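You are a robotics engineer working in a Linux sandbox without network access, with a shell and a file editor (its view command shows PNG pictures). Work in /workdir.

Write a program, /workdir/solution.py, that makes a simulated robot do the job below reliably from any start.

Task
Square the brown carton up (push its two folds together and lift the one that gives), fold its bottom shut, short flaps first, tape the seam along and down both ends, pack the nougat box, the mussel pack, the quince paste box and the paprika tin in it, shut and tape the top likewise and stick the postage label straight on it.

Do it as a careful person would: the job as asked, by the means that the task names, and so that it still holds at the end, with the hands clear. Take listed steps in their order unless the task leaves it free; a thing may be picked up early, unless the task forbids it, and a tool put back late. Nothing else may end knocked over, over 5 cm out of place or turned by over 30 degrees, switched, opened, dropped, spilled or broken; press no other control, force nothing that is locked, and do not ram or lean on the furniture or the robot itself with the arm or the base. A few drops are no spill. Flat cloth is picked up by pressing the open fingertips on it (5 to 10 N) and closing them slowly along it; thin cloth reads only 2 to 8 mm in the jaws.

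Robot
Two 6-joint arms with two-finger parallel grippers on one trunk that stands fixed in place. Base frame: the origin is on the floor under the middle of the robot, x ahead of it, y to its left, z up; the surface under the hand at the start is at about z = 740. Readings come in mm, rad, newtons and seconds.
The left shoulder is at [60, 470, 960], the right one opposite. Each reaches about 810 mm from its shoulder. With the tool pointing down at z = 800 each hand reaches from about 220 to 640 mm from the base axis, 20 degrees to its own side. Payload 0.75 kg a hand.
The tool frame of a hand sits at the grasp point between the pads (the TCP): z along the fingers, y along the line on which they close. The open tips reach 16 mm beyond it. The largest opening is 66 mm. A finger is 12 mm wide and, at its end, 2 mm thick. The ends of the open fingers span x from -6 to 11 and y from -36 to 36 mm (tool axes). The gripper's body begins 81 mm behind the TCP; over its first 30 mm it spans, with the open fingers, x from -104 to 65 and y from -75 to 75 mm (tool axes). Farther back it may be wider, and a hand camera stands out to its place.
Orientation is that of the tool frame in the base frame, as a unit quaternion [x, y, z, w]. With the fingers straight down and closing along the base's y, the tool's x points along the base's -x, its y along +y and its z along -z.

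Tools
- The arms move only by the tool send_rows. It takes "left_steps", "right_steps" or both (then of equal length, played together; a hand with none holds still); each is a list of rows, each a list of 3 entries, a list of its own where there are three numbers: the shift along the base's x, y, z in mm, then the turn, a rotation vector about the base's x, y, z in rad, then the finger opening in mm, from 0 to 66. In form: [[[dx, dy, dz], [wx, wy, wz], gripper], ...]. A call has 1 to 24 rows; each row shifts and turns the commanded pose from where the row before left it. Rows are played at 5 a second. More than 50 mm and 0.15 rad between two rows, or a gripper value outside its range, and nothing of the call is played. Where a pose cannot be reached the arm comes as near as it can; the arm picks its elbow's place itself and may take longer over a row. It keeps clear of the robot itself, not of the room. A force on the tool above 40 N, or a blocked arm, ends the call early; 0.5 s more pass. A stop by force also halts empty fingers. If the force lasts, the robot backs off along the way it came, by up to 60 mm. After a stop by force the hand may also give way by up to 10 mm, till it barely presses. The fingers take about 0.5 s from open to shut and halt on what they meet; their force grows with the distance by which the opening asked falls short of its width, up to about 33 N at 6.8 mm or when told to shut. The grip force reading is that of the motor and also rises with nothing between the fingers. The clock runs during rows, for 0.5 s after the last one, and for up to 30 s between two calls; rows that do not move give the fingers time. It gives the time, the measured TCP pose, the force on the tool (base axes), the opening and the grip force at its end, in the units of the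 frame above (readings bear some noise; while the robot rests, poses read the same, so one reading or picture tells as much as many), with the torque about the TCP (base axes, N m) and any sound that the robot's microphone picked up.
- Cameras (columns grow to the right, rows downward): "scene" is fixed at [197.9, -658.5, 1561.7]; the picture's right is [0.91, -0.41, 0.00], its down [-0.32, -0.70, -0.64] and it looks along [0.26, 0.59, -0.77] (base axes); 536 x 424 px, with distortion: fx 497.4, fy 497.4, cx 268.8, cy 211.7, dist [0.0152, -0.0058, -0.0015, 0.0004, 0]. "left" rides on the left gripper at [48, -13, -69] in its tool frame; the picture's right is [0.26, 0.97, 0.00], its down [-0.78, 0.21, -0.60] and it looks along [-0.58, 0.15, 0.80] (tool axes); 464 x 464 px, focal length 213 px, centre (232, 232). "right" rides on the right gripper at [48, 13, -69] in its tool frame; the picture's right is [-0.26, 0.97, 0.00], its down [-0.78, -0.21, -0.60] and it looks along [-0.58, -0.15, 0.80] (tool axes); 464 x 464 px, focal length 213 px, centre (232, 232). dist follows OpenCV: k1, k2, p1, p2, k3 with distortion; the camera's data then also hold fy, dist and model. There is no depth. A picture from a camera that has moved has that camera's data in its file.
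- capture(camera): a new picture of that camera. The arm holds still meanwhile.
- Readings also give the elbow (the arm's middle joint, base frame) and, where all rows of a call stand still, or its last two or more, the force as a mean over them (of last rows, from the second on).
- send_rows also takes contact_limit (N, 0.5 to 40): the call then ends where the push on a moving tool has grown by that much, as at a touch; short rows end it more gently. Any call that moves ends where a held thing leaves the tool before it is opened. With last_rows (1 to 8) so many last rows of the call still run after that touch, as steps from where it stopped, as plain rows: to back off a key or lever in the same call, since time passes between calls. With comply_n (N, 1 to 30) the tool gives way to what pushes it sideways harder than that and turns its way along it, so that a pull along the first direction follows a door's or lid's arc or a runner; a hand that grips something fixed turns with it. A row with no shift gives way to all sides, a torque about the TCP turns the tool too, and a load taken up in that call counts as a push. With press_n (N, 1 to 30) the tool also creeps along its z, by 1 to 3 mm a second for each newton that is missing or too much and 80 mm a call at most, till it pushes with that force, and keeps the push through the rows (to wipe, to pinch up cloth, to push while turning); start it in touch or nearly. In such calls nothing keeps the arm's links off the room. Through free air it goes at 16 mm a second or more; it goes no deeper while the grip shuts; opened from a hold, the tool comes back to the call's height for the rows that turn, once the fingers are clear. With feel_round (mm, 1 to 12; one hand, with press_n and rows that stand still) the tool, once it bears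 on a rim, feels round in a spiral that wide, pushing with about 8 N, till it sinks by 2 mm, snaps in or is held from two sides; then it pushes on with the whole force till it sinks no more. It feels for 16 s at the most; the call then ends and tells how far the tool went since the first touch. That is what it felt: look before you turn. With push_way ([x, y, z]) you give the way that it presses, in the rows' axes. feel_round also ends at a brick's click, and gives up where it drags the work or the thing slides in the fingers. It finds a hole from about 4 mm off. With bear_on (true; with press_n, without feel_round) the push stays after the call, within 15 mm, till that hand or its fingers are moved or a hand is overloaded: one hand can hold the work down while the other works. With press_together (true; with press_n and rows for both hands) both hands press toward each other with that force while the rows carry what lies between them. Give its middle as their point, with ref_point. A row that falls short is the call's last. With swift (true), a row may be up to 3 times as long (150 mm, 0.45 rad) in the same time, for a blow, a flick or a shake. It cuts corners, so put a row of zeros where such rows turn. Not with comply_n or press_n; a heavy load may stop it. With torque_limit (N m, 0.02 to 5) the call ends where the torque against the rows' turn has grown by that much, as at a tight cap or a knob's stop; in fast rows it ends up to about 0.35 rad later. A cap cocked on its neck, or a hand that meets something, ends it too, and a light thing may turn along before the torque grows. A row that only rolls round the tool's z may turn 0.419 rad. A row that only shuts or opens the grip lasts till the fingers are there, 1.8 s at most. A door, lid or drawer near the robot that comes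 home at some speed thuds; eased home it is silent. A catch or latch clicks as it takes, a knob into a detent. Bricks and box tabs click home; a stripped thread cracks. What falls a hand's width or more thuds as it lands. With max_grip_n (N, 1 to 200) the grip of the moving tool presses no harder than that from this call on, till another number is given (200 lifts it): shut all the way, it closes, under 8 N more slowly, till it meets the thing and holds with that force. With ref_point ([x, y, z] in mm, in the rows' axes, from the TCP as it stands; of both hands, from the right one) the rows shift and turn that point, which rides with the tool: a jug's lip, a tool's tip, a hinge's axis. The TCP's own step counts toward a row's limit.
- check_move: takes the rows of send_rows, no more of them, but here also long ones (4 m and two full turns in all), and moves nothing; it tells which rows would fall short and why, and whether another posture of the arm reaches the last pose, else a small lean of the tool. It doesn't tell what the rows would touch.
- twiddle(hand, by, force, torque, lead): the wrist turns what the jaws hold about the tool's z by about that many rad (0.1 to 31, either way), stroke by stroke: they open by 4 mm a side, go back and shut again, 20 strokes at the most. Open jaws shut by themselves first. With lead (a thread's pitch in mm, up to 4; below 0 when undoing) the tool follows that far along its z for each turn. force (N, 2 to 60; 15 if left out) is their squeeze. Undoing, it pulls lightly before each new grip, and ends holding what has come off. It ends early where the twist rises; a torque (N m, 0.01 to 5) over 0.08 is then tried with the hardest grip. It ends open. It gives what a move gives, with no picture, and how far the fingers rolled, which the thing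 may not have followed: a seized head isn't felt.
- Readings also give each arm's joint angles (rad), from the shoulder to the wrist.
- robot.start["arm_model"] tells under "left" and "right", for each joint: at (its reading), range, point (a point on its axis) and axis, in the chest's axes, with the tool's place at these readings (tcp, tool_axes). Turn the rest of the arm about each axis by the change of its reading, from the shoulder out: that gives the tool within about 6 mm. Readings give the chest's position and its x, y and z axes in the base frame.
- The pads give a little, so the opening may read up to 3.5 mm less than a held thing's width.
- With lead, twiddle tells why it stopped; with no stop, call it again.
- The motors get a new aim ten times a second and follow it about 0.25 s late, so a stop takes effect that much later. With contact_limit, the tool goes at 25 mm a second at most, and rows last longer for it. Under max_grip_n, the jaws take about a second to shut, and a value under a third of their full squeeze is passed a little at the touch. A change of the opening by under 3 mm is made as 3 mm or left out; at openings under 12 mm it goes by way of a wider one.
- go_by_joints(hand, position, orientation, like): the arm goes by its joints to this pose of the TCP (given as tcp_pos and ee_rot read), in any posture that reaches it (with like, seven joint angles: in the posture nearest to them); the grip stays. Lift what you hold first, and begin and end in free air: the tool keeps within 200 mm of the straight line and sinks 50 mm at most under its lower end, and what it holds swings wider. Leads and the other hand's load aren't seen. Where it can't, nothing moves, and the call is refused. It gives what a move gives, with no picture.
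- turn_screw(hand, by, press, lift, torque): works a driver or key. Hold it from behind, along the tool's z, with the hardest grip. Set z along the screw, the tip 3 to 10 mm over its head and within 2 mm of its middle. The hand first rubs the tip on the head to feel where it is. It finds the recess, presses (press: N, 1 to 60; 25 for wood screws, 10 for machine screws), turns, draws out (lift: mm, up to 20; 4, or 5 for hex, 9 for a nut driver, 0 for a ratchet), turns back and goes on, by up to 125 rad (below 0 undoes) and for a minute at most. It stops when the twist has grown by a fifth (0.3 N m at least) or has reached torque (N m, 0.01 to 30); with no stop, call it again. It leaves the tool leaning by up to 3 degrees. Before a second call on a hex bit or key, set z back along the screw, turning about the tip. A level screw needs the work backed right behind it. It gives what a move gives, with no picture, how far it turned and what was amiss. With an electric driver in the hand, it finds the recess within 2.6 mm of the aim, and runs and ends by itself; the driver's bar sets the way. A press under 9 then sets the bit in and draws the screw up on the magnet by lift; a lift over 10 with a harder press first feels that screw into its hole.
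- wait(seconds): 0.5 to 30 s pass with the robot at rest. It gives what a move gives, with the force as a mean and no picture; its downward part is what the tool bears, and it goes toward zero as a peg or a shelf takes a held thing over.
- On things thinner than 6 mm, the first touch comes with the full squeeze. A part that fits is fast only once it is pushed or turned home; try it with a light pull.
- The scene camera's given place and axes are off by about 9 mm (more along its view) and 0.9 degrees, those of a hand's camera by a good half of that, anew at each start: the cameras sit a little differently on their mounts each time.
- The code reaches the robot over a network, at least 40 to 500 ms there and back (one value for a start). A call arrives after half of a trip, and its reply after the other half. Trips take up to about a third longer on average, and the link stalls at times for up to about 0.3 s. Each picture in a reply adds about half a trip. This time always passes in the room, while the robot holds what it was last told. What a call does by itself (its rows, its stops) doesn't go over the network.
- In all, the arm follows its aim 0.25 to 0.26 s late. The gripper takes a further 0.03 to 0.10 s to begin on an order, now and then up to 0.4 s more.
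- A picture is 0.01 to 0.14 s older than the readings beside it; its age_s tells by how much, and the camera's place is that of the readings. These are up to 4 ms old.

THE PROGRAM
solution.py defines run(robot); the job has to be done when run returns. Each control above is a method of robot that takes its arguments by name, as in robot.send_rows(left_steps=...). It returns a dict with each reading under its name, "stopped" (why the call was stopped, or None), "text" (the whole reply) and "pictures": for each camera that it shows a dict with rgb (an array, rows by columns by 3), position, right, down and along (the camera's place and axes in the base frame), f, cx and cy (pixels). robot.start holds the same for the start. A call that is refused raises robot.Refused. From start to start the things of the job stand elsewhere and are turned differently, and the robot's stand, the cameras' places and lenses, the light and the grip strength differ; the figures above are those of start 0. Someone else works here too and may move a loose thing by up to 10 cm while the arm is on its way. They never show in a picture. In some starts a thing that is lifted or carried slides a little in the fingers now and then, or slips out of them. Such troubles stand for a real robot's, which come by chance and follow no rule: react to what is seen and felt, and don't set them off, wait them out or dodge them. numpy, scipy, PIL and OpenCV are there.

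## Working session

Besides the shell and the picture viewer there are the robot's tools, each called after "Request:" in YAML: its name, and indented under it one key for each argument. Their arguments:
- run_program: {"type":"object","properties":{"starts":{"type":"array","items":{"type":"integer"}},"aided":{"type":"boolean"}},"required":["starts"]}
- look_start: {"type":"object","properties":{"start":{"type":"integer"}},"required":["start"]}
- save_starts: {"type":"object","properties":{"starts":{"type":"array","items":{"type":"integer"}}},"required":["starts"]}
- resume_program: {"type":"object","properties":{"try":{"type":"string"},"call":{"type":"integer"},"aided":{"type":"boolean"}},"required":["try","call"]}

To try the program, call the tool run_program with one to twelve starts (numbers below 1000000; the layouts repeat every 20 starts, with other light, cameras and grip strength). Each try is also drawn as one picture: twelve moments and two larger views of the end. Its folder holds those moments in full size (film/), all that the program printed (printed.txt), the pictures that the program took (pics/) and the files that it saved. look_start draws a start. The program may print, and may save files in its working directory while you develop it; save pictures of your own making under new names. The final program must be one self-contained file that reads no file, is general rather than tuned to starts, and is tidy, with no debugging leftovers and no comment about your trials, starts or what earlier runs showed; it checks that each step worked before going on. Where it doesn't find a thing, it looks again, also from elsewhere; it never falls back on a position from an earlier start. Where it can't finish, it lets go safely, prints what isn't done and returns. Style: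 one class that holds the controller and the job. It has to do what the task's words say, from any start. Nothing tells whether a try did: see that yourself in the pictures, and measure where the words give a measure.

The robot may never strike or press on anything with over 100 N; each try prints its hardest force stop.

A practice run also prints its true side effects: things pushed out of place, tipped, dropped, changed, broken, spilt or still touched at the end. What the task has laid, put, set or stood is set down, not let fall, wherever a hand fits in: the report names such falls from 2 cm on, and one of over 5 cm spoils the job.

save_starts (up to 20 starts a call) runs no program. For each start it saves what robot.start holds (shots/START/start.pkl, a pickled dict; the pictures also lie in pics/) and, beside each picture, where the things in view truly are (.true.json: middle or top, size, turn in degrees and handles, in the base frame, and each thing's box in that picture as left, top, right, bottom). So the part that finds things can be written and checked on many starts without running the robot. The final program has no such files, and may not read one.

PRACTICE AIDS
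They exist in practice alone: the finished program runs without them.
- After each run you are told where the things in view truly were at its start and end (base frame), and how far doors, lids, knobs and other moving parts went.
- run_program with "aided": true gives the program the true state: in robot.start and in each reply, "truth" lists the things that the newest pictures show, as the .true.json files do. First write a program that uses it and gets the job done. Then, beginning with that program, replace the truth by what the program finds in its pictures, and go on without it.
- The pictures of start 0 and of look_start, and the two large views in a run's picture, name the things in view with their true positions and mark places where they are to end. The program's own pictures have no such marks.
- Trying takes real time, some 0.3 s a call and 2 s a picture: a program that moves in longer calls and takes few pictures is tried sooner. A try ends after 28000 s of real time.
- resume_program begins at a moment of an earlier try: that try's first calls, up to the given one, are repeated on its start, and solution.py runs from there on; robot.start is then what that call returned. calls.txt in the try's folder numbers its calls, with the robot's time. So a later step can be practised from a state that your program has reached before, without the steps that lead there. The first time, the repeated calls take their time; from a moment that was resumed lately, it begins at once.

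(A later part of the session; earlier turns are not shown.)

```bash
cd /workdir && cat src/12_vision.py src/14_match.py src/15_carton.py
```

```text
def project(view, points):
    local = (points - view.pos) @ view.rot
    return view.centre + view.focal * local[..., :2] / np.maximum(local[..., 2:], 1e-3)


def sights(view, pixels):
    """The directions in which pixels look, in the camera's own axes."""
    return unit(np.insert((pixels - view.centre) / view.focal, 2, 1.0, axis=-1))


def sample(image, pixels):
    """An image's values at any array of pixel places; zero outside it."""
    flat = np.clip(pixels, -5, 5000).astype(np.float32).reshape(-1, 2)
    rows = np.resize(flat, (len(flat) // 1000 + 1, 1000, 2))
    values = cv2.remap(image, rows, None, cv2.INTER_LINEAR)
    return values.reshape((-1,) + image.shape[2:])[:len(flat)].reshape(pixels.shape[:-1] + image.shape[2:])


def plane(xs, ys, z):
    """Points of a level plane, with x along the rows and y along the columns."""
    return np.stack(np.meshgrid(xs, ys, [z], indexing="ij"), -1)[:, :, 0].astype(float)


def open_sight(view, centres, radii):
    """1 where the picture is clear of some balls, else 0."""
    height, width = view.rgb.shape[:2]
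    ways = sights(view, plane(np.arange(1.5, width, 4), np.arange(1.5, height, 4), 0)[..., :2]) @ view.rot.T
    to = centres - view.pos
    outside = norm(to) > radii + 5
    to, radii = to[outside], radii[outside]
    clear = (ways @ to.T < np.sqrt(norm(to) ** 2 - radii ** 2)).all(-1).T
    clear = cv2.resize(clear.astype(np.float32), (width, height), interpolation=cv2.INTER_NEAREST)
    return cv2.erode(clear, np.ones((7, 7)), borderValue=0)


def features(view, step=1.25):
    """Keypoints of a picture, found where it is laid out flat on the table: pixels, places, descriptors."""
    points = plane(np.arange(100, 1000, step), np.arange(-900, 650, step), TABLE + 20)
    pixels = project(view, points)
    grey = sample(cv2.cvtColor(view.rgb, cv2.COLOR_RGB2GRAY), pixels)
    steep = (view.pos - points)[..., 2] > 0.45 * norm(view.pos - points)
    mask = cv2.erode((steep & (sample(view.clear, pixels) > 0.99)).astype(np.uint8), np.ones((9, 9)))
    sift = cv2.SIFT_create(1500, contrastThreshold=0.02)
    keys = {key.pt: cv2.KeyPoint(*key.pt, key.size, 0, key.response, key.octave) for key in sift.detect(grey, mask)}
    keys, descriptors = sift.compute(grey, [key for key in keys.values() if key.size < 14])
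    if len(keys) < 2:
        return Record(pixels=np.zeros((0, 2)), places=np.zeros((0, 3)), descriptors=np.zeros((0, 128)))
    places = points[0, 0] + step * np.array([(key.pt[1] - 0.25, key.pt[0] - 0.25, 0) for key in keys])
    return Record(pixels=project(view, places), places=places, descriptors=unit(np.sqrt(descriptors)))


def matches(views):
    """Pairs of sights that seem to show the same spot: the two views' numbers and the two directions."""
    found, pairs = [features(view) for view in views], []
    for (i, a), (j, b) in itertools.combinations(enumerate(found), 2):
        if min(len(a.places), len(b.places)) < 2:
            continue
        far = np.sqrt(np.maximum(2 - 2 * a.descriptors @ b.descriptors.T, 0))
        far[norm(a.places[:, None] - b.places) > 200] = 2
        best, (first, second) = far.argmin(1), np.partition(far, 1, axis=1)[:, :2].T
        good = np.flatnonzero((first < 0.8 * second) & (first < 0.5) & (far.argmin(0)[best] == np.arange(len(best))))
        pairs += [(i, j, sights(views[i], a.pixels[k]), sights(views[j], b.pixels[best[k]]))
                  for k in good[np.argsort(first[good])[:60]]]
    return [np.array(column) for column in zip(*pairs)]


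def misses(pos, rot, pairs):
    """The angles (rad) by which pairs of sights miss each other."""
    i, j, a, b = pairs
    a, b, base = np.einsum("nij,nj->ni", rot[i], a), np.einsum("nij,nj->ni", rot[j], b), pos[j] - pos[i]
    return (np.cross(a, b) * base).sum(-1) / np.hypot(norm(np.cross(a, base)), norm(np.cross(b, base)))


def true_camera(view, error):
    """A camera's place, given the errors of its arm's six joints and the shift and turn of its mount."""
    pos, rot = view.mount[0] + error[6:9], turn(error[9:]) @ view.mount[1]
    if view.camera == "scene":
        return pos, rot
    tool_pos, tool_rot = forward(view.camera, view.joints + error[:6])
    return tool_pos + tool_rot @ pos, tool_rot @ rot


def calibrate(views, pairs):
    """The errors of the cameras that make matching sights meet."""
    usual = np.array([[0.04] * 6 + [5.0] * 3 + [0.006] * 3] * 2 + [[0.0] * 6 + [7.0] * 3 + [0.015] * 3])

    def errors(x):
        return dict(zip(CAMERAS, x.reshape(3, 12) * usual))

    def miss_at(x):
        return misses(*map(np.array, zip(*[true_camera(view, errors(x)[view.camera]) for view in views])), pairs)

    x = np.zeros(36)
    for scale in np.repeat([0.05, 0.025, 0.012, 0.006, 0.003, 0.002, 0.002], 2):
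        miss = miss_at(x)
        weight = 1 / (1 + (miss / scale) ** 2) / max(scale, 0.004)
        slope = np.array([(miss_at(x + 1e-3 * step) - miss) / 1e-3 * weight for step in np.eye(36)])
        x = x - np.linalg.solve(slope @ slope.T + np.eye(36), slope @ (miss * weight) + x)
    return errors(x)


def tones(rgb):
    """Brightness, red against green and green against blue, all as logarithms."""
    r, g, b = np.moveaxis(np.log(rgb.astype(np.float32) + 10), -1, 0)
    return np.stack([(r + 2 * g + b) / 4, r - g, g - b], -1)


def colour_cast(views):
    """The tones of white in some pictures of one camera, and the gain that gives the table's wood its usual depth."""
    tone = np.concatenate([tones(view.rgb)[view.clear > 0][::7] for view in views])
    bright = tone[tone[:, 0] > np.percentile(tone[:, 0], 60)]
    white = np.median(bright[bright[:, 2] < np.percentile(bright[:, 2], 15) + 0.06], 0)
    wood = (tone - white)[(np.abs(tone - white - COLOURS["wood"][0])[:, 1:] < 0.18).all(-1), 1:]
    return white.astype(np.float32), np.float32(sum(COLOURS["wood"][0][1:]) / np.median(wood, 0).sum())

def edge_fields(view):
    """Three ever sharper maps of how surely an edge runs through each pixel, by its doubled angle."""
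    smooth = cv2.GaussianBlur(view.tone, (0, 0), 0.6)
    across, down = (cv2.Sobel(smooth, cv2.CV_32F, 1 - k, k) / 8 for k in range(2))
    xx, yy, xy = ((a * b).sum(-1) for a, b in ((across, across), (down, down), (across, down)))
    field = np.stack([xx - yy, 2 * xy], -1) * (view.clear / (xx + yy + 0.03 ** 2))[..., None]
    return [np.dstack([cv2.GaussianBlur(field, (0, 0), blur), view.clear]) for blur in (3.0, 1.5, 0.7)]


def strokes(starts, ends, step=9.0):
    """Points along straight edges, each with the edge's direction: rows of six numbers."""
    rows = []
    for start, end in zip(np.array(starts, float), np.array(ends, float)):
        count = max(int(norm(end - start) / step), 1)
        part = (np.arange(count)[:, None] + 0.5) / count
        rows.append(np.hstack([start + part * (end - start), np.tile(unit(end - start), (count, 1))]))
    return np.vstack(rows)


def box_edges(b, step=9.0):
    """The edges of a box; those of a thin one are the rim of its middle plane."""
    half = np.where(b.half < 2.5, 0, b.half)
    corners = np.unique(np.array(list(itertools.product((-1, 1), repeat=3))) * half, axis=0)
    pairs = np.array([(p, q) for p, q in itertools.combinations(corners, 2) if (p != q).sum() == 1])
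    return strokes(*(pairs @ b.rot.T + b.centre).swapaxes(0, 1), step)


def ring(centre, radius):
    corners = vec(*centre) + radius * spin(Z, np.arange(0, 361, 12.0)) @ X
    return strokes(corners[:-1], corners[1:], radius)


def spots(colour, xs, ys, z):
    """Places on a level face, each with the tones that it should show and their spread."""
    points = plane(xs, ys, z).reshape(-1, 3)
    return np.hstack([points, np.tile(np.ravel(COLOURS[colour]), (len(points), 1))])


def hidden(points, eye, boxes):
    """Which points lie behind one of the boxes as seen from eye."""
    way = unit(eye - points)
    result = np.zeros(points.shape[:-1], bool)
    for b in boxes:
        start, slope = (points - b.centre) @ b.rot, way @ b.rot + 1e-9
        first, last = np.sort([(side * (b.half - 0.4) - start) / slope for side in (-1, 1)], 0)
        result |= np.maximum(first.max(-1), 0) < last.min(-1)
    return result


def edge_votes(view, points, ways, level):
    """How well edges show at points of the world (-1 to 1), and whether the view can tell."""
    pixels = project(view, points)
    way = project(view, points + ways) - pixels
    x, y = way[..., 0], way[..., 1]
    field = sample(view.edges[level], pixels)
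    return (field[..., 0] * (y * y - x * x) - field[..., 1] * 2 * x * y) / (x * x + y * y + 1e-3), field[..., 2]


def colour_votes(view, points, colours):
    """How well points of the world show their colours (0 to 1), and whether the view can tell."""
    pixels = project(view, points)
    off = (sample(view.tone, pixels) - colours[..., :3]) / colours[..., 3:]
    known = sample(view.clear, pixels) * ((view.pos - points)[..., 2] > 0.35 * norm(view.pos - points))
    return known * np.exp(-0.5 * (off * off).sum(-1)), known


def placed(points, places, shift=True):
    """Points of a thing at each of its places, which are rows of x, y, z and yaw."""
    turned = points @ np.swapaxes(about(2, np.radians(places[..., 3])), -1, -2)
    return turned + places[..., None, :3] * shift


def agreement(shape, places, views, level, near=None):
    """How well a shape's edges and colours show at each of its places.

    What each view can see of the shape is worked out for the place near; without it, only what
    shows from above is used.
    """
    sums = np.zeros((4, len(places)))
    for view in views:
        eye = 1e5 * Z if near is None else (view.pos - near[:3]) @ spin(Z, near[3])
        edges, marks = (rows[~hidden(rows[:, :3], eye, shape.boxes)] for rows in (shape.edges, shape.spots))
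        if near is None:
            edges = edges[::len(edges) // 40 + 1]
        votes = edge_votes(view, placed(edges[:, :3], places), placed(edges[:, 3:], places, False), level)
        sums += np.array([vote.sum(-1) for vote in votes + colour_votes(view, placed(marks[:, :3], places), marks[:, 3:])])
    return sums[0] / (sums[1] + 0.2 * len(shape.edges)), sums[2] / (sums[3] + 0.3 * len(shape.spots) + 1e-6)


def best_views(shape, place, views, count=8):
    """The views that show a thing best."""
    points = placed(shape.edges[:, :3], place)
    worth = [sample(v.clear, project(v, points)).mean() * v.focal[0] / max(norm(v.pos - place[:3]), 250) for v in views]
    return [views[i] for i in np.argsort(worth)[::-1][:count] if worth[i] > 0]


def refine(shape, place, views, height=False, first=0):
    """Moves a shape from a rough place to where it fits best; gives the place and how well it fits."""
    views = best_views(shape, place, views)
    degree = np.degrees(1 / norm(shape.edges[:, :2]).mean())
    moves = np.column_stack(grid(*[[0, -1, 1]] * 2, [0, -1, 1] if height else [0], [0, -degree, degree]))
    for level, step in ((0, 5.0), (1, 2.0), (2, 1.0), (2, 0.4))[first:]:
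        for _ in range(8):
            edge, colour = agreement(shape, place + step * moves, views, level, place)
            best = np.argmax(edge + 0.3 * colour * (level == 0))
            place = place + step * moves[best]
            if not best:
                break
    return Record(place=place, edge=edge[best], colour=colour[best], score=edge[best] + 0.6 * colour[best])


def search(shape, views, low, high, z, yaws, tries=4):
    """The best fit of a shape whose origin lies within a level rectangle."""
    step = np.clip(norm(shape.edges[:, :2]).mean() / 8, 7, 12)
    places = np.column_stack(grid(np.arange(low[0], high[0], step), np.arange(low[1], high[1], step), [z], yaws))
    marks = shape.spots[::len(shape.spots) // 8 + 1]
    if len(places) > 3000:
        votes = np.sum([colour_votes(v, placed(marks[:, :3], places), marks[:, 3:]) for v in views], 0)
        places = places[np.argsort((votes[0] / (votes[1] + 0.5)).sum(-1))[-3000:]]
    edge, colour = agreement(shape, places, views, 0)
    score, fits = edge + 0.3 * colour, []
    for _ in range(tries):
        place = places[np.argmax(score)]
        fits.append(refine(shape, place, views))
        score[(norm(places[:, :2] - place[:2]) < 2.5 * step) & (np.abs(places[:, 3] - place[3]) < 25)] = -1
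    return max(fits, key=lambda fit: fit.score)

def tilted(tilt, azimuth):
    """The direction that leans from straight down by tilt toward azimuth (degrees)."""
    t, a = np.radians(np.broadcast_arrays(tilt, azimuth))
    return np.stack([np.sin(t) * np.cos(a), np.sin(t) * np.sin(a), -np.cos(t)], -1)


def grid(*axes):
    return [values.ravel() for values in np.meshgrid(*axes, indexing="ij")]


def changed(record, **changes):
    return Record(**{**vars(record), **changes})


def wall(carton, index):
    """A wall's inner middle, its direction round the carton, its outward normal and its length.

    The carton's x runs along the front wall and its y from the bottom to the top; its angle is
    that of the fold between the front and the left wall, near 0 when flat and 90 when square.
    """
    u, axis, n = carton.rot.T
    e = u * np.cos(np.radians(carton.angle)) + n * np.sin(np.radians(carton.angle))
    along, middle, length = [(u, -e * WIDTH, LENGTH), (e, u * LENGTH, WIDTH),
                             (-u, e * WIDTH, LENGTH), (-e, -u * LENGTH, WIDTH)][index]
    return Record(middle=carton.pos + middle / 2, along=along, out=np.cross(axis, along), length=length)


def flap(carton, end, index, angle=None):
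    """The root of a flap's inner face, the way from there to its edge and its outward normal, folded in by angle."""
    w, up = wall(carton, index), carton.rot[:, 1] * (2 * end - 1)
    angle = np.radians(carton.flaps[end, index] if angle is None else angle)
    way, out = up * np.cos(angle) - w.out * np.sin(angle), w.out * np.cos(angle) + up * np.sin(angle)
    return Record(hinge=w.middle + HINGE[index] * up + BOARD / 2 * (w.out - out), along=w.along, length=w.length - 4,
                  way=way, out=out)


def carton_boxes(carton):
    boxes = {}
    for index in range(4):
        w = wall(carton, index)
        boxes[f"carton wall {index}"] = box(w.middle + w.out * BOARD / 2, (w.length, 2 * HINGE[index], BOARD),
                                            frame(w.out, x=w.along))
        for end in (BOTTOM, TOP):
            f = flap(carton, end, index)
            boxes[f"carton flap {end}{index}"] = box(f.hinge + f.way * FLAP / 2 + f.out * BOARD / 2,
                                                     (f.length, FLAP, BOARD), frame(f.out, x=f.along))
    return boxes


def carton_points(carton):
    """Points along the rims of a carton's panels."""
    rim = np.array([(x, y, 0) for x in np.linspace(-1, 1, 7) for y in (-1, 1)] + [(-1, 0, 0), (1, 0, 0)])
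    return np.vstack([b.centre + rim * b.half @ b.rot.T for b in carton_boxes(carton).values()])


def turned(carton, rot, centre=None):
    """The carton turned about its middle, or about another point."""
    centre = carton.pos if centre is None else centre
    return changed(carton, pos=centre + rot @ (carton.pos - centre), rot=rot @ carton.rot)


def set_on(carton, height):
    """The carton with its lowest point at a height."""
    lowest = min(b.centre[2] - np.abs(b.rot[2]) @ b.half for b in carton_boxes(carton).values())
    return changed(carton, pos=carton.pos + (height - lowest) * Z)


def tipped(carton):
    """The ways in which a carton may lie once it has tipped over one of its lower edges."""
    ways = []
    for way in (sign * axis for axis in carton.rot.T if abs(axis[2]) < 0.5 for sign in (1, -1)):
        reach = ((carton_points(carton) - carton.pos) @ way).max()
        edge = carton.pos * [1, 1, 0] + reach * way + carton_points(carton)[:, 2].min() * Z
        ways.append(turned(carton, spin(np.cross(Z, way), 90), edge))
    return ways


def put_at(carton, x, y, yaw):
    """The carton moved over the table, with its long walls along yaw or the reverse, whichever is nearer."""
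    rot = spin(Z, wrap(yaw - heading(carton.rot[:, 0]), 180)) @ carton.rot
    return changed(carton, pos=vec(x, y, carton.pos[2]), rot=rot)


def on_the_way(start, end, part):
    return changed(turned(start, turn(part * rotvec(end.rot @ start.rot.T))), pos=start.pos + part * (end.pos - start.pos))


def folded(carton, end, angles):
    """The carton with some flaps of one end at other angles."""
    flaps = carton.flaps.copy()
    flaps[end, list(angles)] = list(angles.values())
    return changed(carton, flaps=flaps)


def upper_end(carton):
    return TOP if carton.rot[2, 1] > 0 else BOTTOM


def lid(carton):
    """The middle of a standing carton's upper face, the seam's way ahead, and the way to its left."""
    ahead = carton.rot[:, 0] * np.sign(carton.rot[0, 0])
    return carton.pos + Z * (HINGE[FRONT] + BOARD / 2), ahead, np.cross(Z, ahead)


def long_sides(carton):
    """The long wall on each hand's side."""
    left = FRONT if wall(carton, FRONT).out @ lid(carton)[2] > 0 else BACK
    return {"left": left, "right": 2 - left}


def tool_options(tilts, azimuths):
    """Tool rotations that lean toward azimuths, either way up, with the tilt, azimuth and roll of each."""
    tilt, azimuth, roll = grid(tilts, azimuths, [0, 180])
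    return frame(tilted(tilt, azimuth), x=-Z) @ spin(Z, roll), tilt, azimuth, roll


def touching(point, normal, rot, gap=0.0):
    """The TCP where the fingertips touch a face at point."""
    corners = np.array([(x, y * (gap / 2 + 2), 0) for x in (-6, 7) for y in (-1, 1)])
    return point - rot @ TIP + normal * np.max(-(normal @ rot) @ corners.T, -1)[..., None]


def crowding(hand, pos, rot, carton):
    """The cost of tool poses at which the hand, but for its fingers, comes near a carton."""
    body = hand_balls(hand, 0)[1]
    centres = pos[..., None, :] + body[:, :3] @ np.swapaxes(rot, -1, -2)
    room = np.min([(box_distance(b, centres) - body[:, 3]).min(-1) for b in carton_boxes(carton).values()], 0)
    return np.where(room > 2, np.maximum(12 - room, 0) / 4, np.inf)


def on_flap(f, side, rot, reach=52.0):
    """The TCP where shut fingers meet a flap's outer (side 1) or inner face, with their tips or their flank."""
    normal, fingers = side * f.out, rot[..., 2]
    slope = np.minimum(np.arctan2(-fingers @ normal, -fingers @ f.way) - np.radians(22), 0)[..., None]
    edge = f.hinge + f.out * BOARD * (side > 0) + FLAP * f.way
    return touching(edge - (FLAP - reach) * (f.way * np.cos(slope) + normal * np.sin(slope)), normal, rot)


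def astride(f, skew, roll):
    """Tool rotations with the fingers on both sides of a flap, skewed in its plane."""
    skew = np.radians(skew)[:, None]
    return frame(f.along * np.sin(skew) - f.way * np.cos(skew), y=f.out) @ spin(Z, roll)


def box_grips(size, pitches, offsets):
    """Tool poses, in the axes of a box that stands on its origin, that hold it by its long sides; and their cost."""
    pitch, offset, roll = grid(pitches, offsets, [0, 180])
    rot = spin(Z, roll) @ spin(Y, pitch) @ frame(-Z, x=-X)
    height = size[2] - max(13, size[2] / 3) + 6 * np.abs(np.sin(np.radians(pitch)))
    return np.outer(offset, X) + np.outer(height, Z) - rot @ TIP, rot, np.abs(pitch) / 15 + np.abs(offset) / 12


def gun_hold():
    """How the tool is turned in the gun's own axes while it holds the handle."""
    return frame(tilted(45, 0), x=X)


def gun_load():
    return np.vstack([fill(b, 20) for b in gun_boxes(-GUN_GRIP @ gun_hold(), gun_hold().T).values()])


def gun_pose(carton, along, above, lean):
    """The tool pose that has the gun's roller at a place over the seam, with the gun leaning back by lean."""
    top, ahead, left = lid(carton)
    rot = spin(-left, float(lean)) @ np.column_stack([-Z, ahead, -left])
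    return top + along * ahead + above * Z + rot @ (GUN_GRIP - ROLLER), rot @ gun_hold()
```

```bash
cd /workdir && cat src/16_shapes.py src/17_fit.py src/30_eyes.py
```

```text
def solid(size, colour, step=9.0):
    """The shape of a box that stands on its origin."""
    b = box((0, 0, size[2] / 2), size)
    xs, ys = (np.linspace(6 - half, half - 6, count) for half, count in zip(b.half, (5, 3)))
    return Record(boxes=[b], edges=box_edges(b, step), spots=spots(colour, xs, ys, size[2]))


def gun_shape():
    """The tape gun on its side, with its origin at the height of its middle."""
    boxes = gun_boxes(np.zeros(3), np.eye(3))
    rim = [ring((35, 9, 27), 54), ring((35, 9, 27), 38)]
    marks = [spots("red", [-140, -110, -80, -50], [-18], 14), spots("red", [15, 55], [-11, 29], 29),
             spots("orange", [-11, 81], [9], 29), spots("orange", [35], [-37, 55], 29)]
    return Record(boxes=[box((35, 9, 0), (76, 76, 52)), boxes["gun handle"]], spots=np.vstack(marks),
                  edges=np.vstack(rim + [box_edges(boxes["gun handle"])]))


def label_shape(ground="slate"):
    """The label on a ground of some colour; its x points from the free end to the yellow band."""
    band = strokes([(40, -38, 0)], [(40, 38, 0)])
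    marks = [spots("white", [-50, -15, 15], [-34, 34], 0), spots("yellow", [48], [-33, 0, 33], 0),
             spots(ground, [0, 65], [-48, 48], 0)]
    return Record(boxes=[], edges=np.vstack([box_edges(box((0, 0, 0), LABEL + (0,)), 6), band]), spots=np.vstack(marks))


def flat_shape():
    """The flat carton; its x points from the fold at the short upper wall to the other fold."""
    long, wide, top = (LENGTH + WIDTH) / 2, HINGE[0] + FLAP, 2 * BOARD
    slots = strokes([(WIDTH - long, s * HINGE[0], top) for s in (-1, 1)], [(WIDTH - long, s * wide, top) for s in (-1, 1)], 4)
    return Record(boxes=[], edges=np.vstack([box_edges(box((0, 0, top), (2 * long, 2 * wide, 0)), 12), slots]),
                  spots=spots("card", np.linspace(-160, 160, 5), [-105, 0, 105], top))


def tray_shape(size, inside=None):
    """A white board or basin on the wooden table, by its upper rim."""
    edges = box_edges(box((0, 0, size[2]), (size[0], size[1], 0)), 14)
    rim = edges[::3]
    outward = np.abs(rim[:, [4, 3, 5]]) * np.sign(rim[:, :3])
    marks = [np.hstack([rim[:, :3] + outward * by, np.tile(np.ravel(COLOURS[colour]), (len(rim), 1))])
             for colour, by in ((("white", -6), ("wood", 12)) if inside is None else (("white", -5),))]
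    if inside:
        marks.append(spots(inside, [-30, 0, 30], [-40, 0, 40], size[2] - 10))
    return Record(boxes=[], edges=edges, spots=np.vstack(marks))


def leaflet_box(place):
    """The leaflet that leans back from its lower edge at place."""
    rot = spin(Z, place[3]) @ spin(Y, -60.5)
    return box(place[:3] + rot @ vec(152, 0, -10), (304, 423, 20), rot)


def leaflet_shape():
    b = leaflet_box(np.zeros(4))
    marks = spots("white", [12, 150], [-200, -100, 0, 100, 200], 0)
    marks[:, :3] = marks[:, :3] @ b.rot.T
    return Record(boxes=[], edges=box_edges(box(b.rot[:, 0] * 152, (304, 423, 0), b.rot), 14), spots=marks)


def table_edge_shape():
    return Record(boxes=[], edges=strokes([(0, -400, 0)], [(0, 400, 0)], 20),
                  spots=spots("wood", [10], np.linspace(-400, 400, 15), 0))


def carton_shape(carton):
    """The edges of a carton as it is folded, with its origin below its middle at zero height."""
    carton, edges = changed(carton, pos=carton.pos * Z), []
    for index in range(4):
        w = wall(carton, index)
        corners = w.middle + np.outer([-0.5, 0.5, 0.5, -0.5], w.along * w.length)
        corners += np.outer([-1, -1, 1, 1], carton.rot[:, 1] * HINGE[index])
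        edges += [strokes(corners + face, np.roll(corners, 1, 0) + face, 14) for face in (0, BOARD * w.out)]
        edges += [flap_edges(carton, end, index, rim=carton.flaps[end, index] < 80 or index % 2) for end in (BOTTOM, TOP)]
    return Record(boxes=list(carton_boxes(carton).values()), edges=np.vstack(edges), spots=np.zeros((0, 9)))


def flap_edges(carton, end, index, angle=None, rim=True):
    """The edges of both faces of a flap; the rim of a long flap that is shut may lie under tape."""
    f = flap(carton, end, index, angle)
    root = f.hinge + np.outer((-0.5, 0.5), f.along * f.length)
    edge = root + FLAP * f.way
    starts, ends = np.array([root[0], edge[1], edge[0]][:2 + rim]), np.array([edge[0], root[1], edge[1]][:2 + rim])
    return np.vstack([strokes(starts + face, ends + face, 14) for face in (0, BOARD * f.out)])


def fit_flap(carton, end, index, views, span):
    """The angle at which a flap's edges show best, near the one it is thought to have."""
    angles = carton.flaps[end, index] + np.arange(-span, span + 1, 3.0)
    edges = np.array([flap_edges(carton, end, index, angle) for angle in angles])
    others = [b for name, b in carton_boxes(carton).items() if name != f"carton flap {end}{index}"]
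    total = np.zeros(len(angles))
    for view in views:
        votes, known = edge_votes(view, edges[..., :3], edges[..., 3:], 1)
        total += ((votes - 0.15 * known) * ~hidden(edges[..., :3], view.pos, others)).mean(-1)
    return angles[np.argmax(total - 0.001 * np.abs(angles - carton.flaps[end, index]))]


def fit_carton(guess, views, reach=24.0, swing=12.0, loose=(), shear=0.0):
    """The carton that fits the views best near a guess, and how well it fits.

    The flaps of the ends in loose may stand at other angles than guessed, and the folds may be
    off by up to shear degrees.
    """
    def at(carton, place):
        return changed(turned(carton, spin(Z, place[3])), pos=place[:3] + carton.pos * Z)

    def polish(carton, first):
        fit = refine(carton_shape(carton), vec(*carton.pos[:2], 0, 0), views, first=first)
        return changed(at(carton, fit.place), score=fit.edge)

    def sheared(carton, by):
        lowest = carton_points(carton)[:, 2].min()
        carton = changed(carton, angle=carton.angle + by)
        carton = turned(carton, spin(Z, by / 3 * carton.rot[2, 1]))
        return changed(carton, pos=carton.pos + (lowest - carton_points(carton)[:, 2].min()) * Z)

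    shifts, starts = np.arange(-reach, reach + 1, 8.0), []
    places = np.column_stack(grid(guess.pos[0] + shifts, guess.pos[1] + shifts, [0], np.arange(-swing, swing + 1, 4.0)))
    for by in np.arange(-(shear // 10), shear // 10 + 1) * 10:
        carton = sheared(guess, by)
        shape = carton_shape(carton)
        shape.edges = shape.edges[::3]
        edge = agreement(shape, places, views, 0, vec(*guess.pos[:2], 0, 0))[0]
        for _ in range(3):
            place = places[np.argmax(edge)]
            starts.append((edge.max(), at(carton, place)))
            edge[(norm(places[:, :2] - place[:2]) < 14) & (np.abs(places[:, 3] - place[3]) < 9)] = -1
    fits = []
    for _, carton in sorted(starts, key=lambda start: -start[0])[:3]:
        carton = polish(carton, 0)
        for span, step in ((60, 4.0), (15, 1.5)):
            for end in loose:
                carton = folded(carton, end, {i: fit_flap(carton, end, i, views, span) for i in range(4)})
            carton = max([polish(sheared(carton, by), 1) for by in ((0, -step, step) if shear else (0,))],
                         key=lambda fit: fit.score)
        fits.append(carton)
    return max(fits, key=lambda fit: fit.score)
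    # ------------------------------------------------------------------ looking

    def view(self, camera, picture):
        """A picture with its camera's data, and with the parts that show the robot's arms marked."""
        focal, centre = vec(picture["f"], picture.get("fy", picture["f"])), vec(picture["cx"], picture["cy"])
        pos, rot = vec(*picture["position"]), np.column_stack([picture[axis] for axis in ("right", "down", "along")])
        view = Record(camera=camera, rgb=picture["rgb"], focal=focal, centre=centre, mount=(pos, rot))
        inside = np.ones(view.rgb.shape[:2], np.float32)
        if "dist" in picture:
            lens = np.array([[focal[0], 0, centre[0]], [0, focal[1], centre[1]], [0, 0, 1]]), vec(*picture["dist"])
            view.rgb, inside = cv2.undistort(view.rgb, *lens), cv2.erode(cv2.undistort(inside, *lens), np.ones((7, 7)))
        if camera in SIDE:
            tool_pos, tool_rot = self.read_pose(camera)
            view.mount, view.joints = ((pos - tool_pos) @ tool_rot, tool_rot.T @ rot), self.reading(camera)
        view.pos, view.rot = true_camera(view, self.errors[camera])
        balls = []
        for hand in SIDE:
            centres, radii, _ = self.balls(hand, self.joints(hand), self.gap(hand))
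            upper_arm = np.linspace(shoulder(hand), links(hand, self.joints(hand))[0], 8)
            balls += [np.column_stack([centres, 1.05 * radii + 3]), np.insert(upper_arm, 3, 55, axis=1)]
        balls = np.vstack(balls)
        view.clear = open_sight(view, balls[:, :3], balls[:, 3]) * (inside > 0.99)
        return self.develop(view) if self.white else view

    def develop(self, view):
        view.pos, view.rot = true_camera(view, self.errors[view.camera])
        white, gain = self.white[view.camera]
        view.tone = (tones(view.rgb) - white) * gain
        view.edges = edge_fields(view)
        return view

    def snapshot(self, camera):
        return self.view(camera, self.call("capture", camera=camera)["pictures"][camera])

    def camera_poses(self, hand, eye, rot):
        """The tool poses that put a hand's camera at places."""
        rot = rot @ self.mount[hand][1].T
        return eye - rot @ self.mount[hand][0], rot

    def peek(self, hand, target, azimuth, elevation=55.0, distance=300.0):
        """Takes a picture of target from about that side of it and that far off."""
        aside, higher, roll = grid([-40, -20, 0, 20, 40], [-12, 0, 12, 24], np.arange(0, 360, 30))
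        ways = tilted(np.maximum(90 - elevation - higher, 5), azimuth + aside + 180)
        rot = frame(ways, x=np.cross(ways, Z)) @ spin(Z, roll) @ spin(-X, 16)
        pos, rot = self.camera_poses(hand, target - distance * ways, rot)
        stroke = self.choose(hand, pos[:, None], rot[:, None], np.abs(aside) / 30 + np.abs(higher) / 15, 40, 15)
        self.begin(stroke, busy=self.pushing())
        return self.snapshot(hand)

    def look(self, target, attempt=0, hands=SIDE, distance=300.0):
        """Pictures of a place from the hands that are free and can get there, and from the scene camera."""
        views = []
        for hand in hands:
            if hand not in self.held and not self.push[hand].any():
                azimuth = 180 + SIDE[hand] * (55, 100, 20)[attempt % 3]
                try:
                    views.append(self.peek(hand, target, azimuth, (55, 62, 70)[attempt % 3], distance))
                except RuntimeError:
                    continue
        return views + [self.snapshot("scene")]

    def survey(self):
        """Looks all over the table, and learns from the pictures how the joints and the cameras are off."""
        self.world["unknown table"] = box((600, 0, TABLE + 40), (2000, 2400, 170))
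        self.world["unknown back"] = box((800, 0, TABLE + 110), (400, 2400, 330))
        for hand in SIDE:
            self.mount[hand] = self.view(hand, self.robot.start["pictures"][hand]).mount
            self.by_joints(hand, self.joints(hand))
        self.rest("right")
        views = []
        for hand in SIDE:
            for *eye, x, y, roll in SURVEY[hand]:
                rot = frame(vec(x, y, TABLE) - eye, y=-X) @ spin(Z, roll)
                self.travel(hand, inverse(hand, *self.camera_poses(hand, vec(*eye), rot)))
                views.append(self.snapshot(hand))
            self.rest(hand)
        views.append(self.snapshot("scene"))
        self.errors = calibrate(views, matches(views))
        self.offset = {hand: self.errors[hand][:6] for hand in SIDE}
        self.white = {camera: colour_cast([v for v in views if v.camera == camera]) for camera in CAMERAS}
        del self.world["unknown table"], self.world["unknown back"]
        self.map_table([self.develop(view) for view in views])

    def map_table(self, views):
        """Finds everything on the table."""
        def find(shape, low, high, z, yaws, tries=4):
            return search(shape, views, low, high, self.table + z, np.arange(*yaws), tries)

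        shapes = {name: solid(*GOODS[name]) for name in GOODS}
        fits = {name: find(shape, (180, -250), (720, 500), TRAY, (0, 180, 15)) for name, shape in shapes.items()}
        heights = [refine(shapes[name], fit.place, views, True, 1).place[2] - TRAY for name, fit in fits.items()]
        shapes["label"], shapes["gun"] = label_shape(), gun_shape()
        fits["label"] = find(shapes["label"], (180, -250), (720, 500), TRAY + FEEDER[2], (0, 360, 12))
        heights += [refine(shapes["label"], fits["label"].place, views, True, 1).place[2] - TRAY - FEEDER[2]] * 2
        fits["gun"] = find(shapes["gun"], (250, -850), (680, -250), TRAY + 29, (0, 360, 10))
        self.table = np.median(heights)
        self.world["table"] = box((600, 0, self.table - 50), (2000, 2400, 100))
        for name, fit in fits.items():
            fit = refine(shapes[name], fit.place + (self.table - TABLE) * vec(0, 0, 1, 0), views, first=1)
            self.note(name, shapes[name], fit.place)
        middle = np.mean([self.things[name].place[:2] for name in (*GOODS, "label")], 0)
        for name, size, near in (("board of goods", (235, 330, TRAY), middle),
                                 ("board of gun", (330, 160, TRAY), self.things["gun"].place[:2])):
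            place = find(tray_shape(size), near - 60, near + 60, 0, (0, 180, 6), 8).place
            self.world[name] = box(place[:3] + TRAY / 2 * Z, size, spin(Z, place[3]))
        basin = find(tray_shape((220, 300, 70), "yellow"), (600, -600), (950, 500), 0, (-30, 30, 6))
        if basin.edge > 0.25:
            for name, size in (("basin", (225, 305, 75)), ("basin cloth", (170, 200, 120))):
                self.world[name] = box(basin.place[:3] + size[2] / 2 * Z, size, spin(Z, basin.place[3]))
        leaflet = find(leaflet_shape(), (480, -600), (850, 300), 0, (-30, 30, 5))
        if leaflet.edge > 0.3:
            self.world["leaflet"] = leaflet_box(leaflet.place)
        self.table_edge = find(table_edge_shape(), (100, -200), (400, -199), 0, (0, 1)).place[0]
        self.place_flat(find(flat_shape(), (250, -550), (680, 150), 0, (0, 360, 6)))

    def note(self, name, shape, place):
        """Records where a thing is."""
        self.things[name] = Record(shape=shape, place=place)
        pos, rot = place[:3], spin(Z, place[3])
        if name == "gun":
            self.world.update(gun_boxes(pos, rot))
        elif name == "label":
            self.world["label"] = box(pos, (*LABEL, 1), rot)
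            if pos[2] < self.table + TRAY + FEEDER[2] + 8:
                self.world["feeder"] = box(pos + rot @ vec(26, 0, -FEEDER[2] / 2), FEEDER, rot)
        else:
            self.world[name] = box(pos + shape.boxes[0].centre, 2 * shape.boxes[0].half, rot)

    def spot(self, name, views):
        """Finds a thing again in some views, where it was or not far off; gives how far it has moved, or None."""
        thing = self.things[name]
        fit = refine(thing.shape, thing.place, views)
        if fit.edge < 0.5 or fit.colour < 0.1:
            near = thing.place[:2]
            other = search(thing.shape, views, near - 130, near + 130, thing.place[2], np.arange(0, 360, 12))
            fit = max(fit, other, key=lambda fit: fit.score)
        if fit.edge < 0.38 or fit.colour < 0.1 or fit.score < 0.55:
            return None
        self.note(name, thing.shape, fit.place)
        return norm(fit.place[:2] - thing.place[:2]) + abs(wrap(fit.place[3] - thing.place[3], 180))

    def find_again(self, name, near=None):
        """Looks for a thing from one side after another until it is found."""
        views = []
        for attempt in range(3):
            views += self.look(self.things[name].place[:3], attempt)
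            if self.spot(name, views) is not None:
                return
        raise RuntimeError(f"the {name} is not to be found")

    def imagine(self, carton):
        self.world.update(carton_boxes(carton))
        for name in self.inside:
            place, size = self.slot(carton, name), self.size_of(name)
            self.world["carton with " + name] = box(place[:3] + size[2] / 2 * Z, size, spin(Z, place[3]))

    def believe(self, carton):
        self.carton = carton
        self.imagine(carton)

    def place_flat(self, fit):
        self.believe(Record(pos=fit.place[:3] + BOARD * Z, rot=spin(Z, fit.place[3]), angle=0.0, flaps=np.zeros((2, 4))))

    def see_flat(self):
        """Finds the carton while it lies flat; tells whether it does."""
        near, views = self.carton.pos[:2], []
        for attempt in range(2):
            views += self.look(vec(*near, self.table), attempt, distance=340)
            yaws = heading(self.carton.rot[:, 0]) + np.arange(-48, 49, 6)
            fit = search(flat_shape(), views, near - 130, near + 130, self.table, yaws)
            if fit.edge > 0.45 and fit.colour > 0.5:
                self.place_flat(fit)
                return True
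        return False

    def see_carton(self, guess=None, hands=SIDE, **freedom):
        """Finds the carton, which should be much like the guess."""
        self.believe(set_on(guess or self.carton, self.table))
        views = []
        for attempt, (reach, swing) in enumerate(((24, 12), (64, 28))):
            views += self.look(self.carton.pos + 30 * Z, attempt, hands, 320)
            carton = self.match_carton([self.carton], views, reach=reach, swing=swing, **freedom)
            if carton.score > (LIKELY if attempt else SURE):
                self.believe(carton)
                return carton
        raise RuntimeError("the carton is not as it should be")

    def check_carton(self, views):
        """Raises an error if the views show the carton elsewhere than it is thought to be."""
        carton = self.match_carton([self.carton], views, reach=0, swing=0)
        if carton.score < LIKELY:
            other = self.match_carton([self.carton], views, reach=112, swing=20)
            carton = other if other.score > carton.score + 0.1 else carton
        if carton.score > SURE and norm(carton_points(carton) - carton_points(self.carton)).mean() > 9:
            self.believe(carton)
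            raise RuntimeError("the carton has moved")

    def see_anyhow(self, before):
        """Finds the carton when it may be as it was before a step, or as it should be after it, or have fallen."""
        guesses = [self.carton] + [before] * (before is not self.carton)
        if any(guess.angle < 60 and abs(guess.rot[2, 1]) < 0.5 for guess in guesses) and self.see_flat():
            return
        guesses = [set_on(changed(guess, angle=max(guess.angle, 45.0)), self.table) for guess in guesses]
        self.world["carton somewhere"] = box(before.pos, (300, 300, 2 * (self.table + 250 - before.pos[2])))
        views = []
        try:
            for attempt, (reach, swing) in enumerate(((40, 12), (88, 28), (128, 44))):
                views += self.look(before.pos * [1, 1, 0] + (self.table + 100) * Z, attempt, distance=360)
                carton = self.match_carton(guesses, views, reach=reach, swing=swing, loose={BOTTOM, TOP} - self.sealed,
                                           shear=30 * (before.angle < 80))
                if carton.score > (SURE, SURE, LIKELY)[attempt]:
                    self.believe(carton)
                    return
                if not attempt:
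                    guesses += [set_on(way, self.table) for way in tipped(guesses[-1])]
        finally:
            del self.world["carton somewhere"]
        raise RuntimeError("the carton is not to be found")

    @staticmethod
    def match_carton(guesses, views, **freedom):
        return max((fit_carton(guess, views, **freedom) for guess in guesses), key=lambda fit: fit.score)
```

```bash
cd /workdir && cat src/35_handling.py src/40_places.py
```

```text
    # ------------------------------------------------------------------ taking things and letting go
    # A stroke that takes a thing begins: over it, close to it, at it, lifted a little, lifted clear.

    def approach(self, name, plan):
        """Brings a hand close to a thing, with a last look on the way; gives the stroke that plan made for it."""
        for _ in range(4):
            stroke = plan()
            self.begin(stroke, busy=self.pushing())
            moved = self.spot(name, [self.snapshot(stroke.hand)])
            if moved is None:
                self.find_again(name)
            elif moved < 15:
                stroke, before = plan(), stroke
                if stroke.hand == before.hand and np.abs(stroke.q[0] - before.q[0]).max() < 0.6:
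                    self.trace([stroke], [1])
                    self.settle(stroke.hand, tolerance=1.5)
                    return stroke
        raise RuntimeError(f"the {name} cannot be got at")

    def set_about(self, *strokes):
        """Takes hands to the starts of strokes at the carton, and makes sure that it has stayed where it was."""
        self.begin(*strokes)
        self.settle(*(stroke.hand for stroke in strokes))
        self.check_carton([self.snapshot(camera) for camera in CAMERAS])

    def pinch_flap(self):
        self.set_grip("right", 0, max_grip_n=200)
        if not 0.8 < self.gap("right") < 8:
            self.set_grip("right", 36)
            raise RuntimeError("the flap was missed")

    def grasp(self, name, stroke, width, force, balls):
        """Goes on to a thing, grips it and lifts it."""
        hand = stroke.hand
        self.trace([stroke], [2], 10)
        if norm(self.pose(hand)[0] - stroke.pos[2]) > 9:
            raise RuntimeError(f"the fingers did not get round the {name}")
        self.settle(hand)
        self.set_grip(hand, 0, 5, max_grip_n=force)
        if abs(self.gap(hand) - width) > 4.5:
            self.set_grip(hand, stroke.opening)
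            raise RuntimeError(f"the {name} was missed")
        self.held[hand], self.load[hand] = name, balls
        self.homes.setdefault(name, (stroke, self.things[name]))
        self.world = {key: b for key, b in self.world.items() if not key.startswith(name)}
        self.trace([stroke], [3], 6)
        self.trace([stroke], [4], 15)

    def let_go(self, hand, opening):
        self.homes.pop(self.held[hand])
        self.set_grip(hand, opening, 4)
        self.unload(hand)

    def unload(self, hand):
        self.load[hand], self.point[hand] = np.zeros((0, 4)), TIP
        return self.held.pop(hand)

    def put_back(self, hand):
        """Sets what a hand holds down where it was taken from."""
        name = self.held[hand]
        stroke, thing = self.homes[name]
        self.travel(hand, stroke.q[4], pace=0.7)
        self.trace([stroke], [3])
        self.settle(hand)
        self.glide({hand: [(stroke.pos[2] - 3 * Z, stroke.rot[2])]}, 6)
        self.let_go(hand, stroke.opening)
        self.note(name, thing.shape, thing.place)
        self.trace([stroke], [1, 0])

    def withdraw(self, hand):
        """Stops a hand pushing or pinching, and backs it off by the freest way."""
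        if self.push[hand].any():
            self.press({hand: np.zeros(3)}, 2)
        if hand not in self.held:
            self.point[hand] = TIP
        if hand not in self.held and 1.5 < self.gap(hand) < 36:
            self.set_grip(hand, 36)
        pos, rot = self.goal(hand)
        if self.clearance(hand, self.joints(hand)) > 30:
            return
        back = -rot[:, 2]
        ways = unit(np.array([Z, back, Z + back, Z + 2 * back * [1, 1, 0], 3 * Z + back]))
        q = inverse(hand, pos + ways[:, None] * np.linspace(10, 70, 5)[:, None], np.broadcast_to(rot, (5, 5, 3, 3)),
                    self.aim[hand][4] + self.offset[hand][4] < 0)
        room = np.where(np.isnan(q).any((1, 2)), -np.inf, self.clearance(hand, np.nan_to_num(q)).sum(-1))
        self.shift(hand, 70 * ways[np.argmax(room)], step=15)

    def free_hands(self):
        """Gets both hands clear and empty; gives the names of things that have slipped from them."""
        lost = [self.unload(hand) for hand in list(self.held) if self.held[hand] != "label" and self.gap(hand) < 10]
        for step in (self.withdraw, self.withdraw, self.put_back):
            for hand in ("right", "left"):
                if step == self.withdraw or hand in self.held:
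                    with suppress(*self.troubles):
                        step(hand)
        return lost

    def attempt(self, step, *arguments):
        """Tries a step; where it fails, frees the hands and looks how things stand."""
        before = self.carton
        try:
            step(*arguments)
        except self.troubles as trouble:
            print(f"{step.__name__}: {trouble}")
            for name in self.free_hands():
                self.find_again(name, np.mean([self.tip(hand) for hand in SIDE], 0))
            self.see_anyhow(before)
    # ------------------------------------------------------------------ finding room for the carton

    def room_for(self, points):
        """How far sets of points stay from the other things, and from hanging too far over the table's edge."""
        room = np.where(points[..., 2] < self.table + 15, points[..., 0] - self.table_edge + 40, 100)
        for name, b in self.world.items():
            if not name.startswith(("carton", "table")):
                room = np.minimum(room, box_distance(b, points))
        return room.min(-1)

    def strain(self, plan, carton):
        """How hard it would be to carry out a plan with the carton there."""
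        room = self.room_for(carton_points(carton))
        self.imagine(carton)
        try:
            return sum(stroke.strain for stroke in plan(carton)) + 0.2 * max(25 - room, 0) if room > -3 else np.inf
        except RuntimeError:
            return np.inf
        finally:
            self.imagine(self.carton)

    def best_place(self, plan, usual, spread):
        """The carton at the place (x, y, yaw) that suits a plan best, here or about the usual one, and the strain there."""
        points = carton_points(put_at(self.carton, 0, 0, 0))
        here = vec(*self.carton.pos[:2], usual[2] + wrap(heading(self.carton.rot[:, 0]) - usual[2], 180))
        best, least, spread = here, self.strain(plan, self.carton), vec(*spread)
        for turn_of_search in range(12):
            wide = np.isinf(least) or not turn_of_search
            places = self.rng.normal(size=(900, 3)) * spread * np.linspace(0, 1, 900)[:, None] ** 0.25
            places += np.array([usual, usual, here] * 300) if wide else best
            room = self.room_for(placed(points, np.insert(places, 2, 0, axis=1)))
            for place in places[room > 3][:40 if wide else 16]:
                strain = self.strain(plan, put_at(self.carton, *place))
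                if strain < least:
                    best, least = place, strain
            spread = spread * (1 if np.isinf(least) else 0.6)
            if spread[1] < 8:
                break
        if np.isinf(least):
            raise RuntimeError("there is no room to work on the carton")
        return best, least

    def bring(self, plan, move, usual, spread=(35, 60, 10)):
        """Moves the carton until it stands well for a plan."""
        place, least = self.best_place(plan, usual, spread)
        for attempt in range(7):
            if self.strain(plan, self.carton) < least + 2.5 + attempt:
                return
            self.attempt(move, put_at(self.carton, *place))

    def reach_toward(self, plan, target):
        """Plans to move the carton to a target, or else as near as it can go; gives where to, and the strokes."""
        def to_go(carton):
            return norm(carton.pos - target.pos) + 150 * norm(rotvec(carton.rot @ target.rot.T))

        def room(carton):
            return min(self.room_for(carton_points(on_the_way(self.carton, carton, part))) for part in (0.25, 0.5, 0.75, 1))

        stops = [on_the_way(self.carton, target, part) for part in (1, 0.75, 0.5, 0.3)]
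        stops += [put_at(stop, *vec(*stop.pos[:2], heading(stop.rot[:, 0])) + self.rng.normal(size=3) * (25, 25, 5))
                  for stop in stops * 12]
        least = min(room(self.carton), 2) - 2
        for there in sorted(stops, key=to_go):
            if to_go(there) < 0.85 * to_go(self.carton) and room(there) > least:
                with suppress(RuntimeError):
                    return there, plan(self.carton, there)
        raise RuntimeError("the carton cannot be moved there")

    def plan_drag(self, flat, target, hands=SIDE):
        """A fingertip of each hand presses on the flat carton; the right one alone can shift it, but not turn it."""
        strokes, path = [], [on_the_way(flat, target, part) for part in (0, 0, 0, 0.5, 1, 1)]
        spots_along = {"left": (-165, -120, -70), "right": (60, 110, 150) if len(hands) > 1 else (0,)}
        for hand in hands:
            rot, tilt, _, _ = tool_options([5, 18, 28, 37, 46], heading(flat.pos - shoulder(hand)) + np.arange(-80, 81, 20))
            i, along, across = grid(np.arange(len(rot)), spots_along[hand], (-108, -70, -30, 10, 50) if hand == "left" else (0,))
            pos = [touching(k.pos + np.outer(along, k.rot[:, 0]) + np.outer(across, k.rot[:, 1]) + (BOARD + z) * Z, Z, rot[i])
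                   for k, z in zip(path, (50, 8, 0, 0, 0, 60))]
            strokes.append(self.choose(hand, np.stack(pos, 1), rot[i, None], tilt[i] / 20 + np.abs(across) / 60, 15,
                                       opening=0, touch=("table", "carton", "board")))
        return self.kept_apart(strokes, 2, 4) if len(hands) > 1 else strokes

    def drag(self, target):
        """Slides the flat carton over the table under the fingertips."""
        try:
            there, strokes = self.reach_toward(self.plan_drag, target)
        except RuntimeError:
            there, strokes = self.reach_toward(lambda *ends: self.plan_drag(*ends, ["right"]),
                                               changed(target, rot=self.carton.rot))
        hands = [stroke.hand for stroke in strokes]
        self.set_about(*strokes)
        self.trace(strokes, [1])
        self.settle(*hands)
        self.trace(strokes, [2], 3, pushes=dict.fromkeys(hands, -5 * Z))
        self.trace(strokes, [3, 4], 8)
        self.believe(there)
        self.press(dict.fromkeys(hands, np.zeros(3)), 2)
        self.trace(strokes, [5])
        self.see_anyhow(there)

    def plan_carry(self, carton, target):
        end, poses, costs = upper_end(carton), [], []
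        side, skew, roll = grid([-40, -20, 0, 20, 40], [-45, -30, -15, 0, 15, 30, 45], [0, 180])
        for index in (FRONT, BACK):
            path = []
            for part, lift, back in ((0, 0, 40), (0, 0, 0), (0, 6, 0), (0.33, 6, 0), (0.67, 6, 0), (1, 6, 0), (1, 0, 0),
                                     (1, 0, 45)):
                f = flap(on_the_way(carton, target, part), end, index)
                rot = astride(f, skew, roll)
                pos = f.hinge + f.way * (FLAP - 12) + f.out * BOARD / 2 + np.outer(side, f.along)
                path.append((pos + lift * Z - back * rot[..., 2], rot))
            poses.append(stacked(path))
            costs.append(crowding("right", *path[1], carton) + np.abs(skew) / 30 + np.abs(side) / 30)
        pos, rot = map(np.concatenate, zip(*poses))
        return self.choose("right", pos, rot, np.concatenate(costs), opening=36, ignore=("carton",))

    def carry(self, target):
        """Moves the open carton by one of its long flaps."""
        there, stroke = self.reach_toward(self.plan_carry, target)
        self.set_about(stroke)
        self.trace([stroke], [1], 15)
        self.pinch_flap()
        self.trace([stroke], range(2, 7), 15)
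        self.believe(there)
        self.set_grip("right", 36)
        self.trace([stroke], [7])
        self.see_carton(loose=[upper_end(there)])

    def plan_shove(self, carton, target):
        strokes = []
        for hand, tilts, turns, gap in (("left", [35, 45, 55, 65], [-15, 0, 15, 30], 0), ("right", [35, 45, 55], [0], OPEN)):
            outward = -SIDE[hand] * lid(carton)[2]
            rot, tilt, _, _ = tool_options(tilts, heading(-outward) + vec(*turns))
            path = []
            for part, off, lift in ((0, 30, 60), (0, 12, 0), (0, -3, 0), (0.5, -3, 0), (1, -3, 0), (1, 20, 0), (1, 35, 60)):
                there = on_the_way(carton, target, part)
                swing = there.rot @ carton.rot.T
                rots, normal = swing @ rot if gap else rot, swing @ outward
                path.append((touching(there.pos + (HALF_WIDE + off) * normal + (10 + lift) * Z, normal, rots, gap), rots))
            pos, rot = stacked(path)
            strokes.append(self.choose(hand, pos, rot, np.abs(tilt - 50) / 10, opening=gap, ignore=("carton",)))
        return strokes

    def shove(self, target):
        """Slides the shut carton over the table between both hands."""
        there, strokes = self.reach_toward(self.plan_shove, target)
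        left = lid(self.carton)[2]
        self.set_about(*strokes)
        self.trace(strokes, [1])
        self.settle(*SIDE)
        self.trace(strokes, [2], 5)
        self.press({hand: 12 * SIDE[hand] * left for hand in SIDE})
        self.trace(strokes, [3, 4], 8, pushes={hand: 12 * SIDE[hand] * lid(there)[2] for hand in SIDE})
        self.believe(there)
        self.press({hand: np.zeros(3) for hand in SIDE})
        self.trace(strokes, [5, 6])
        self.see_carton()
```

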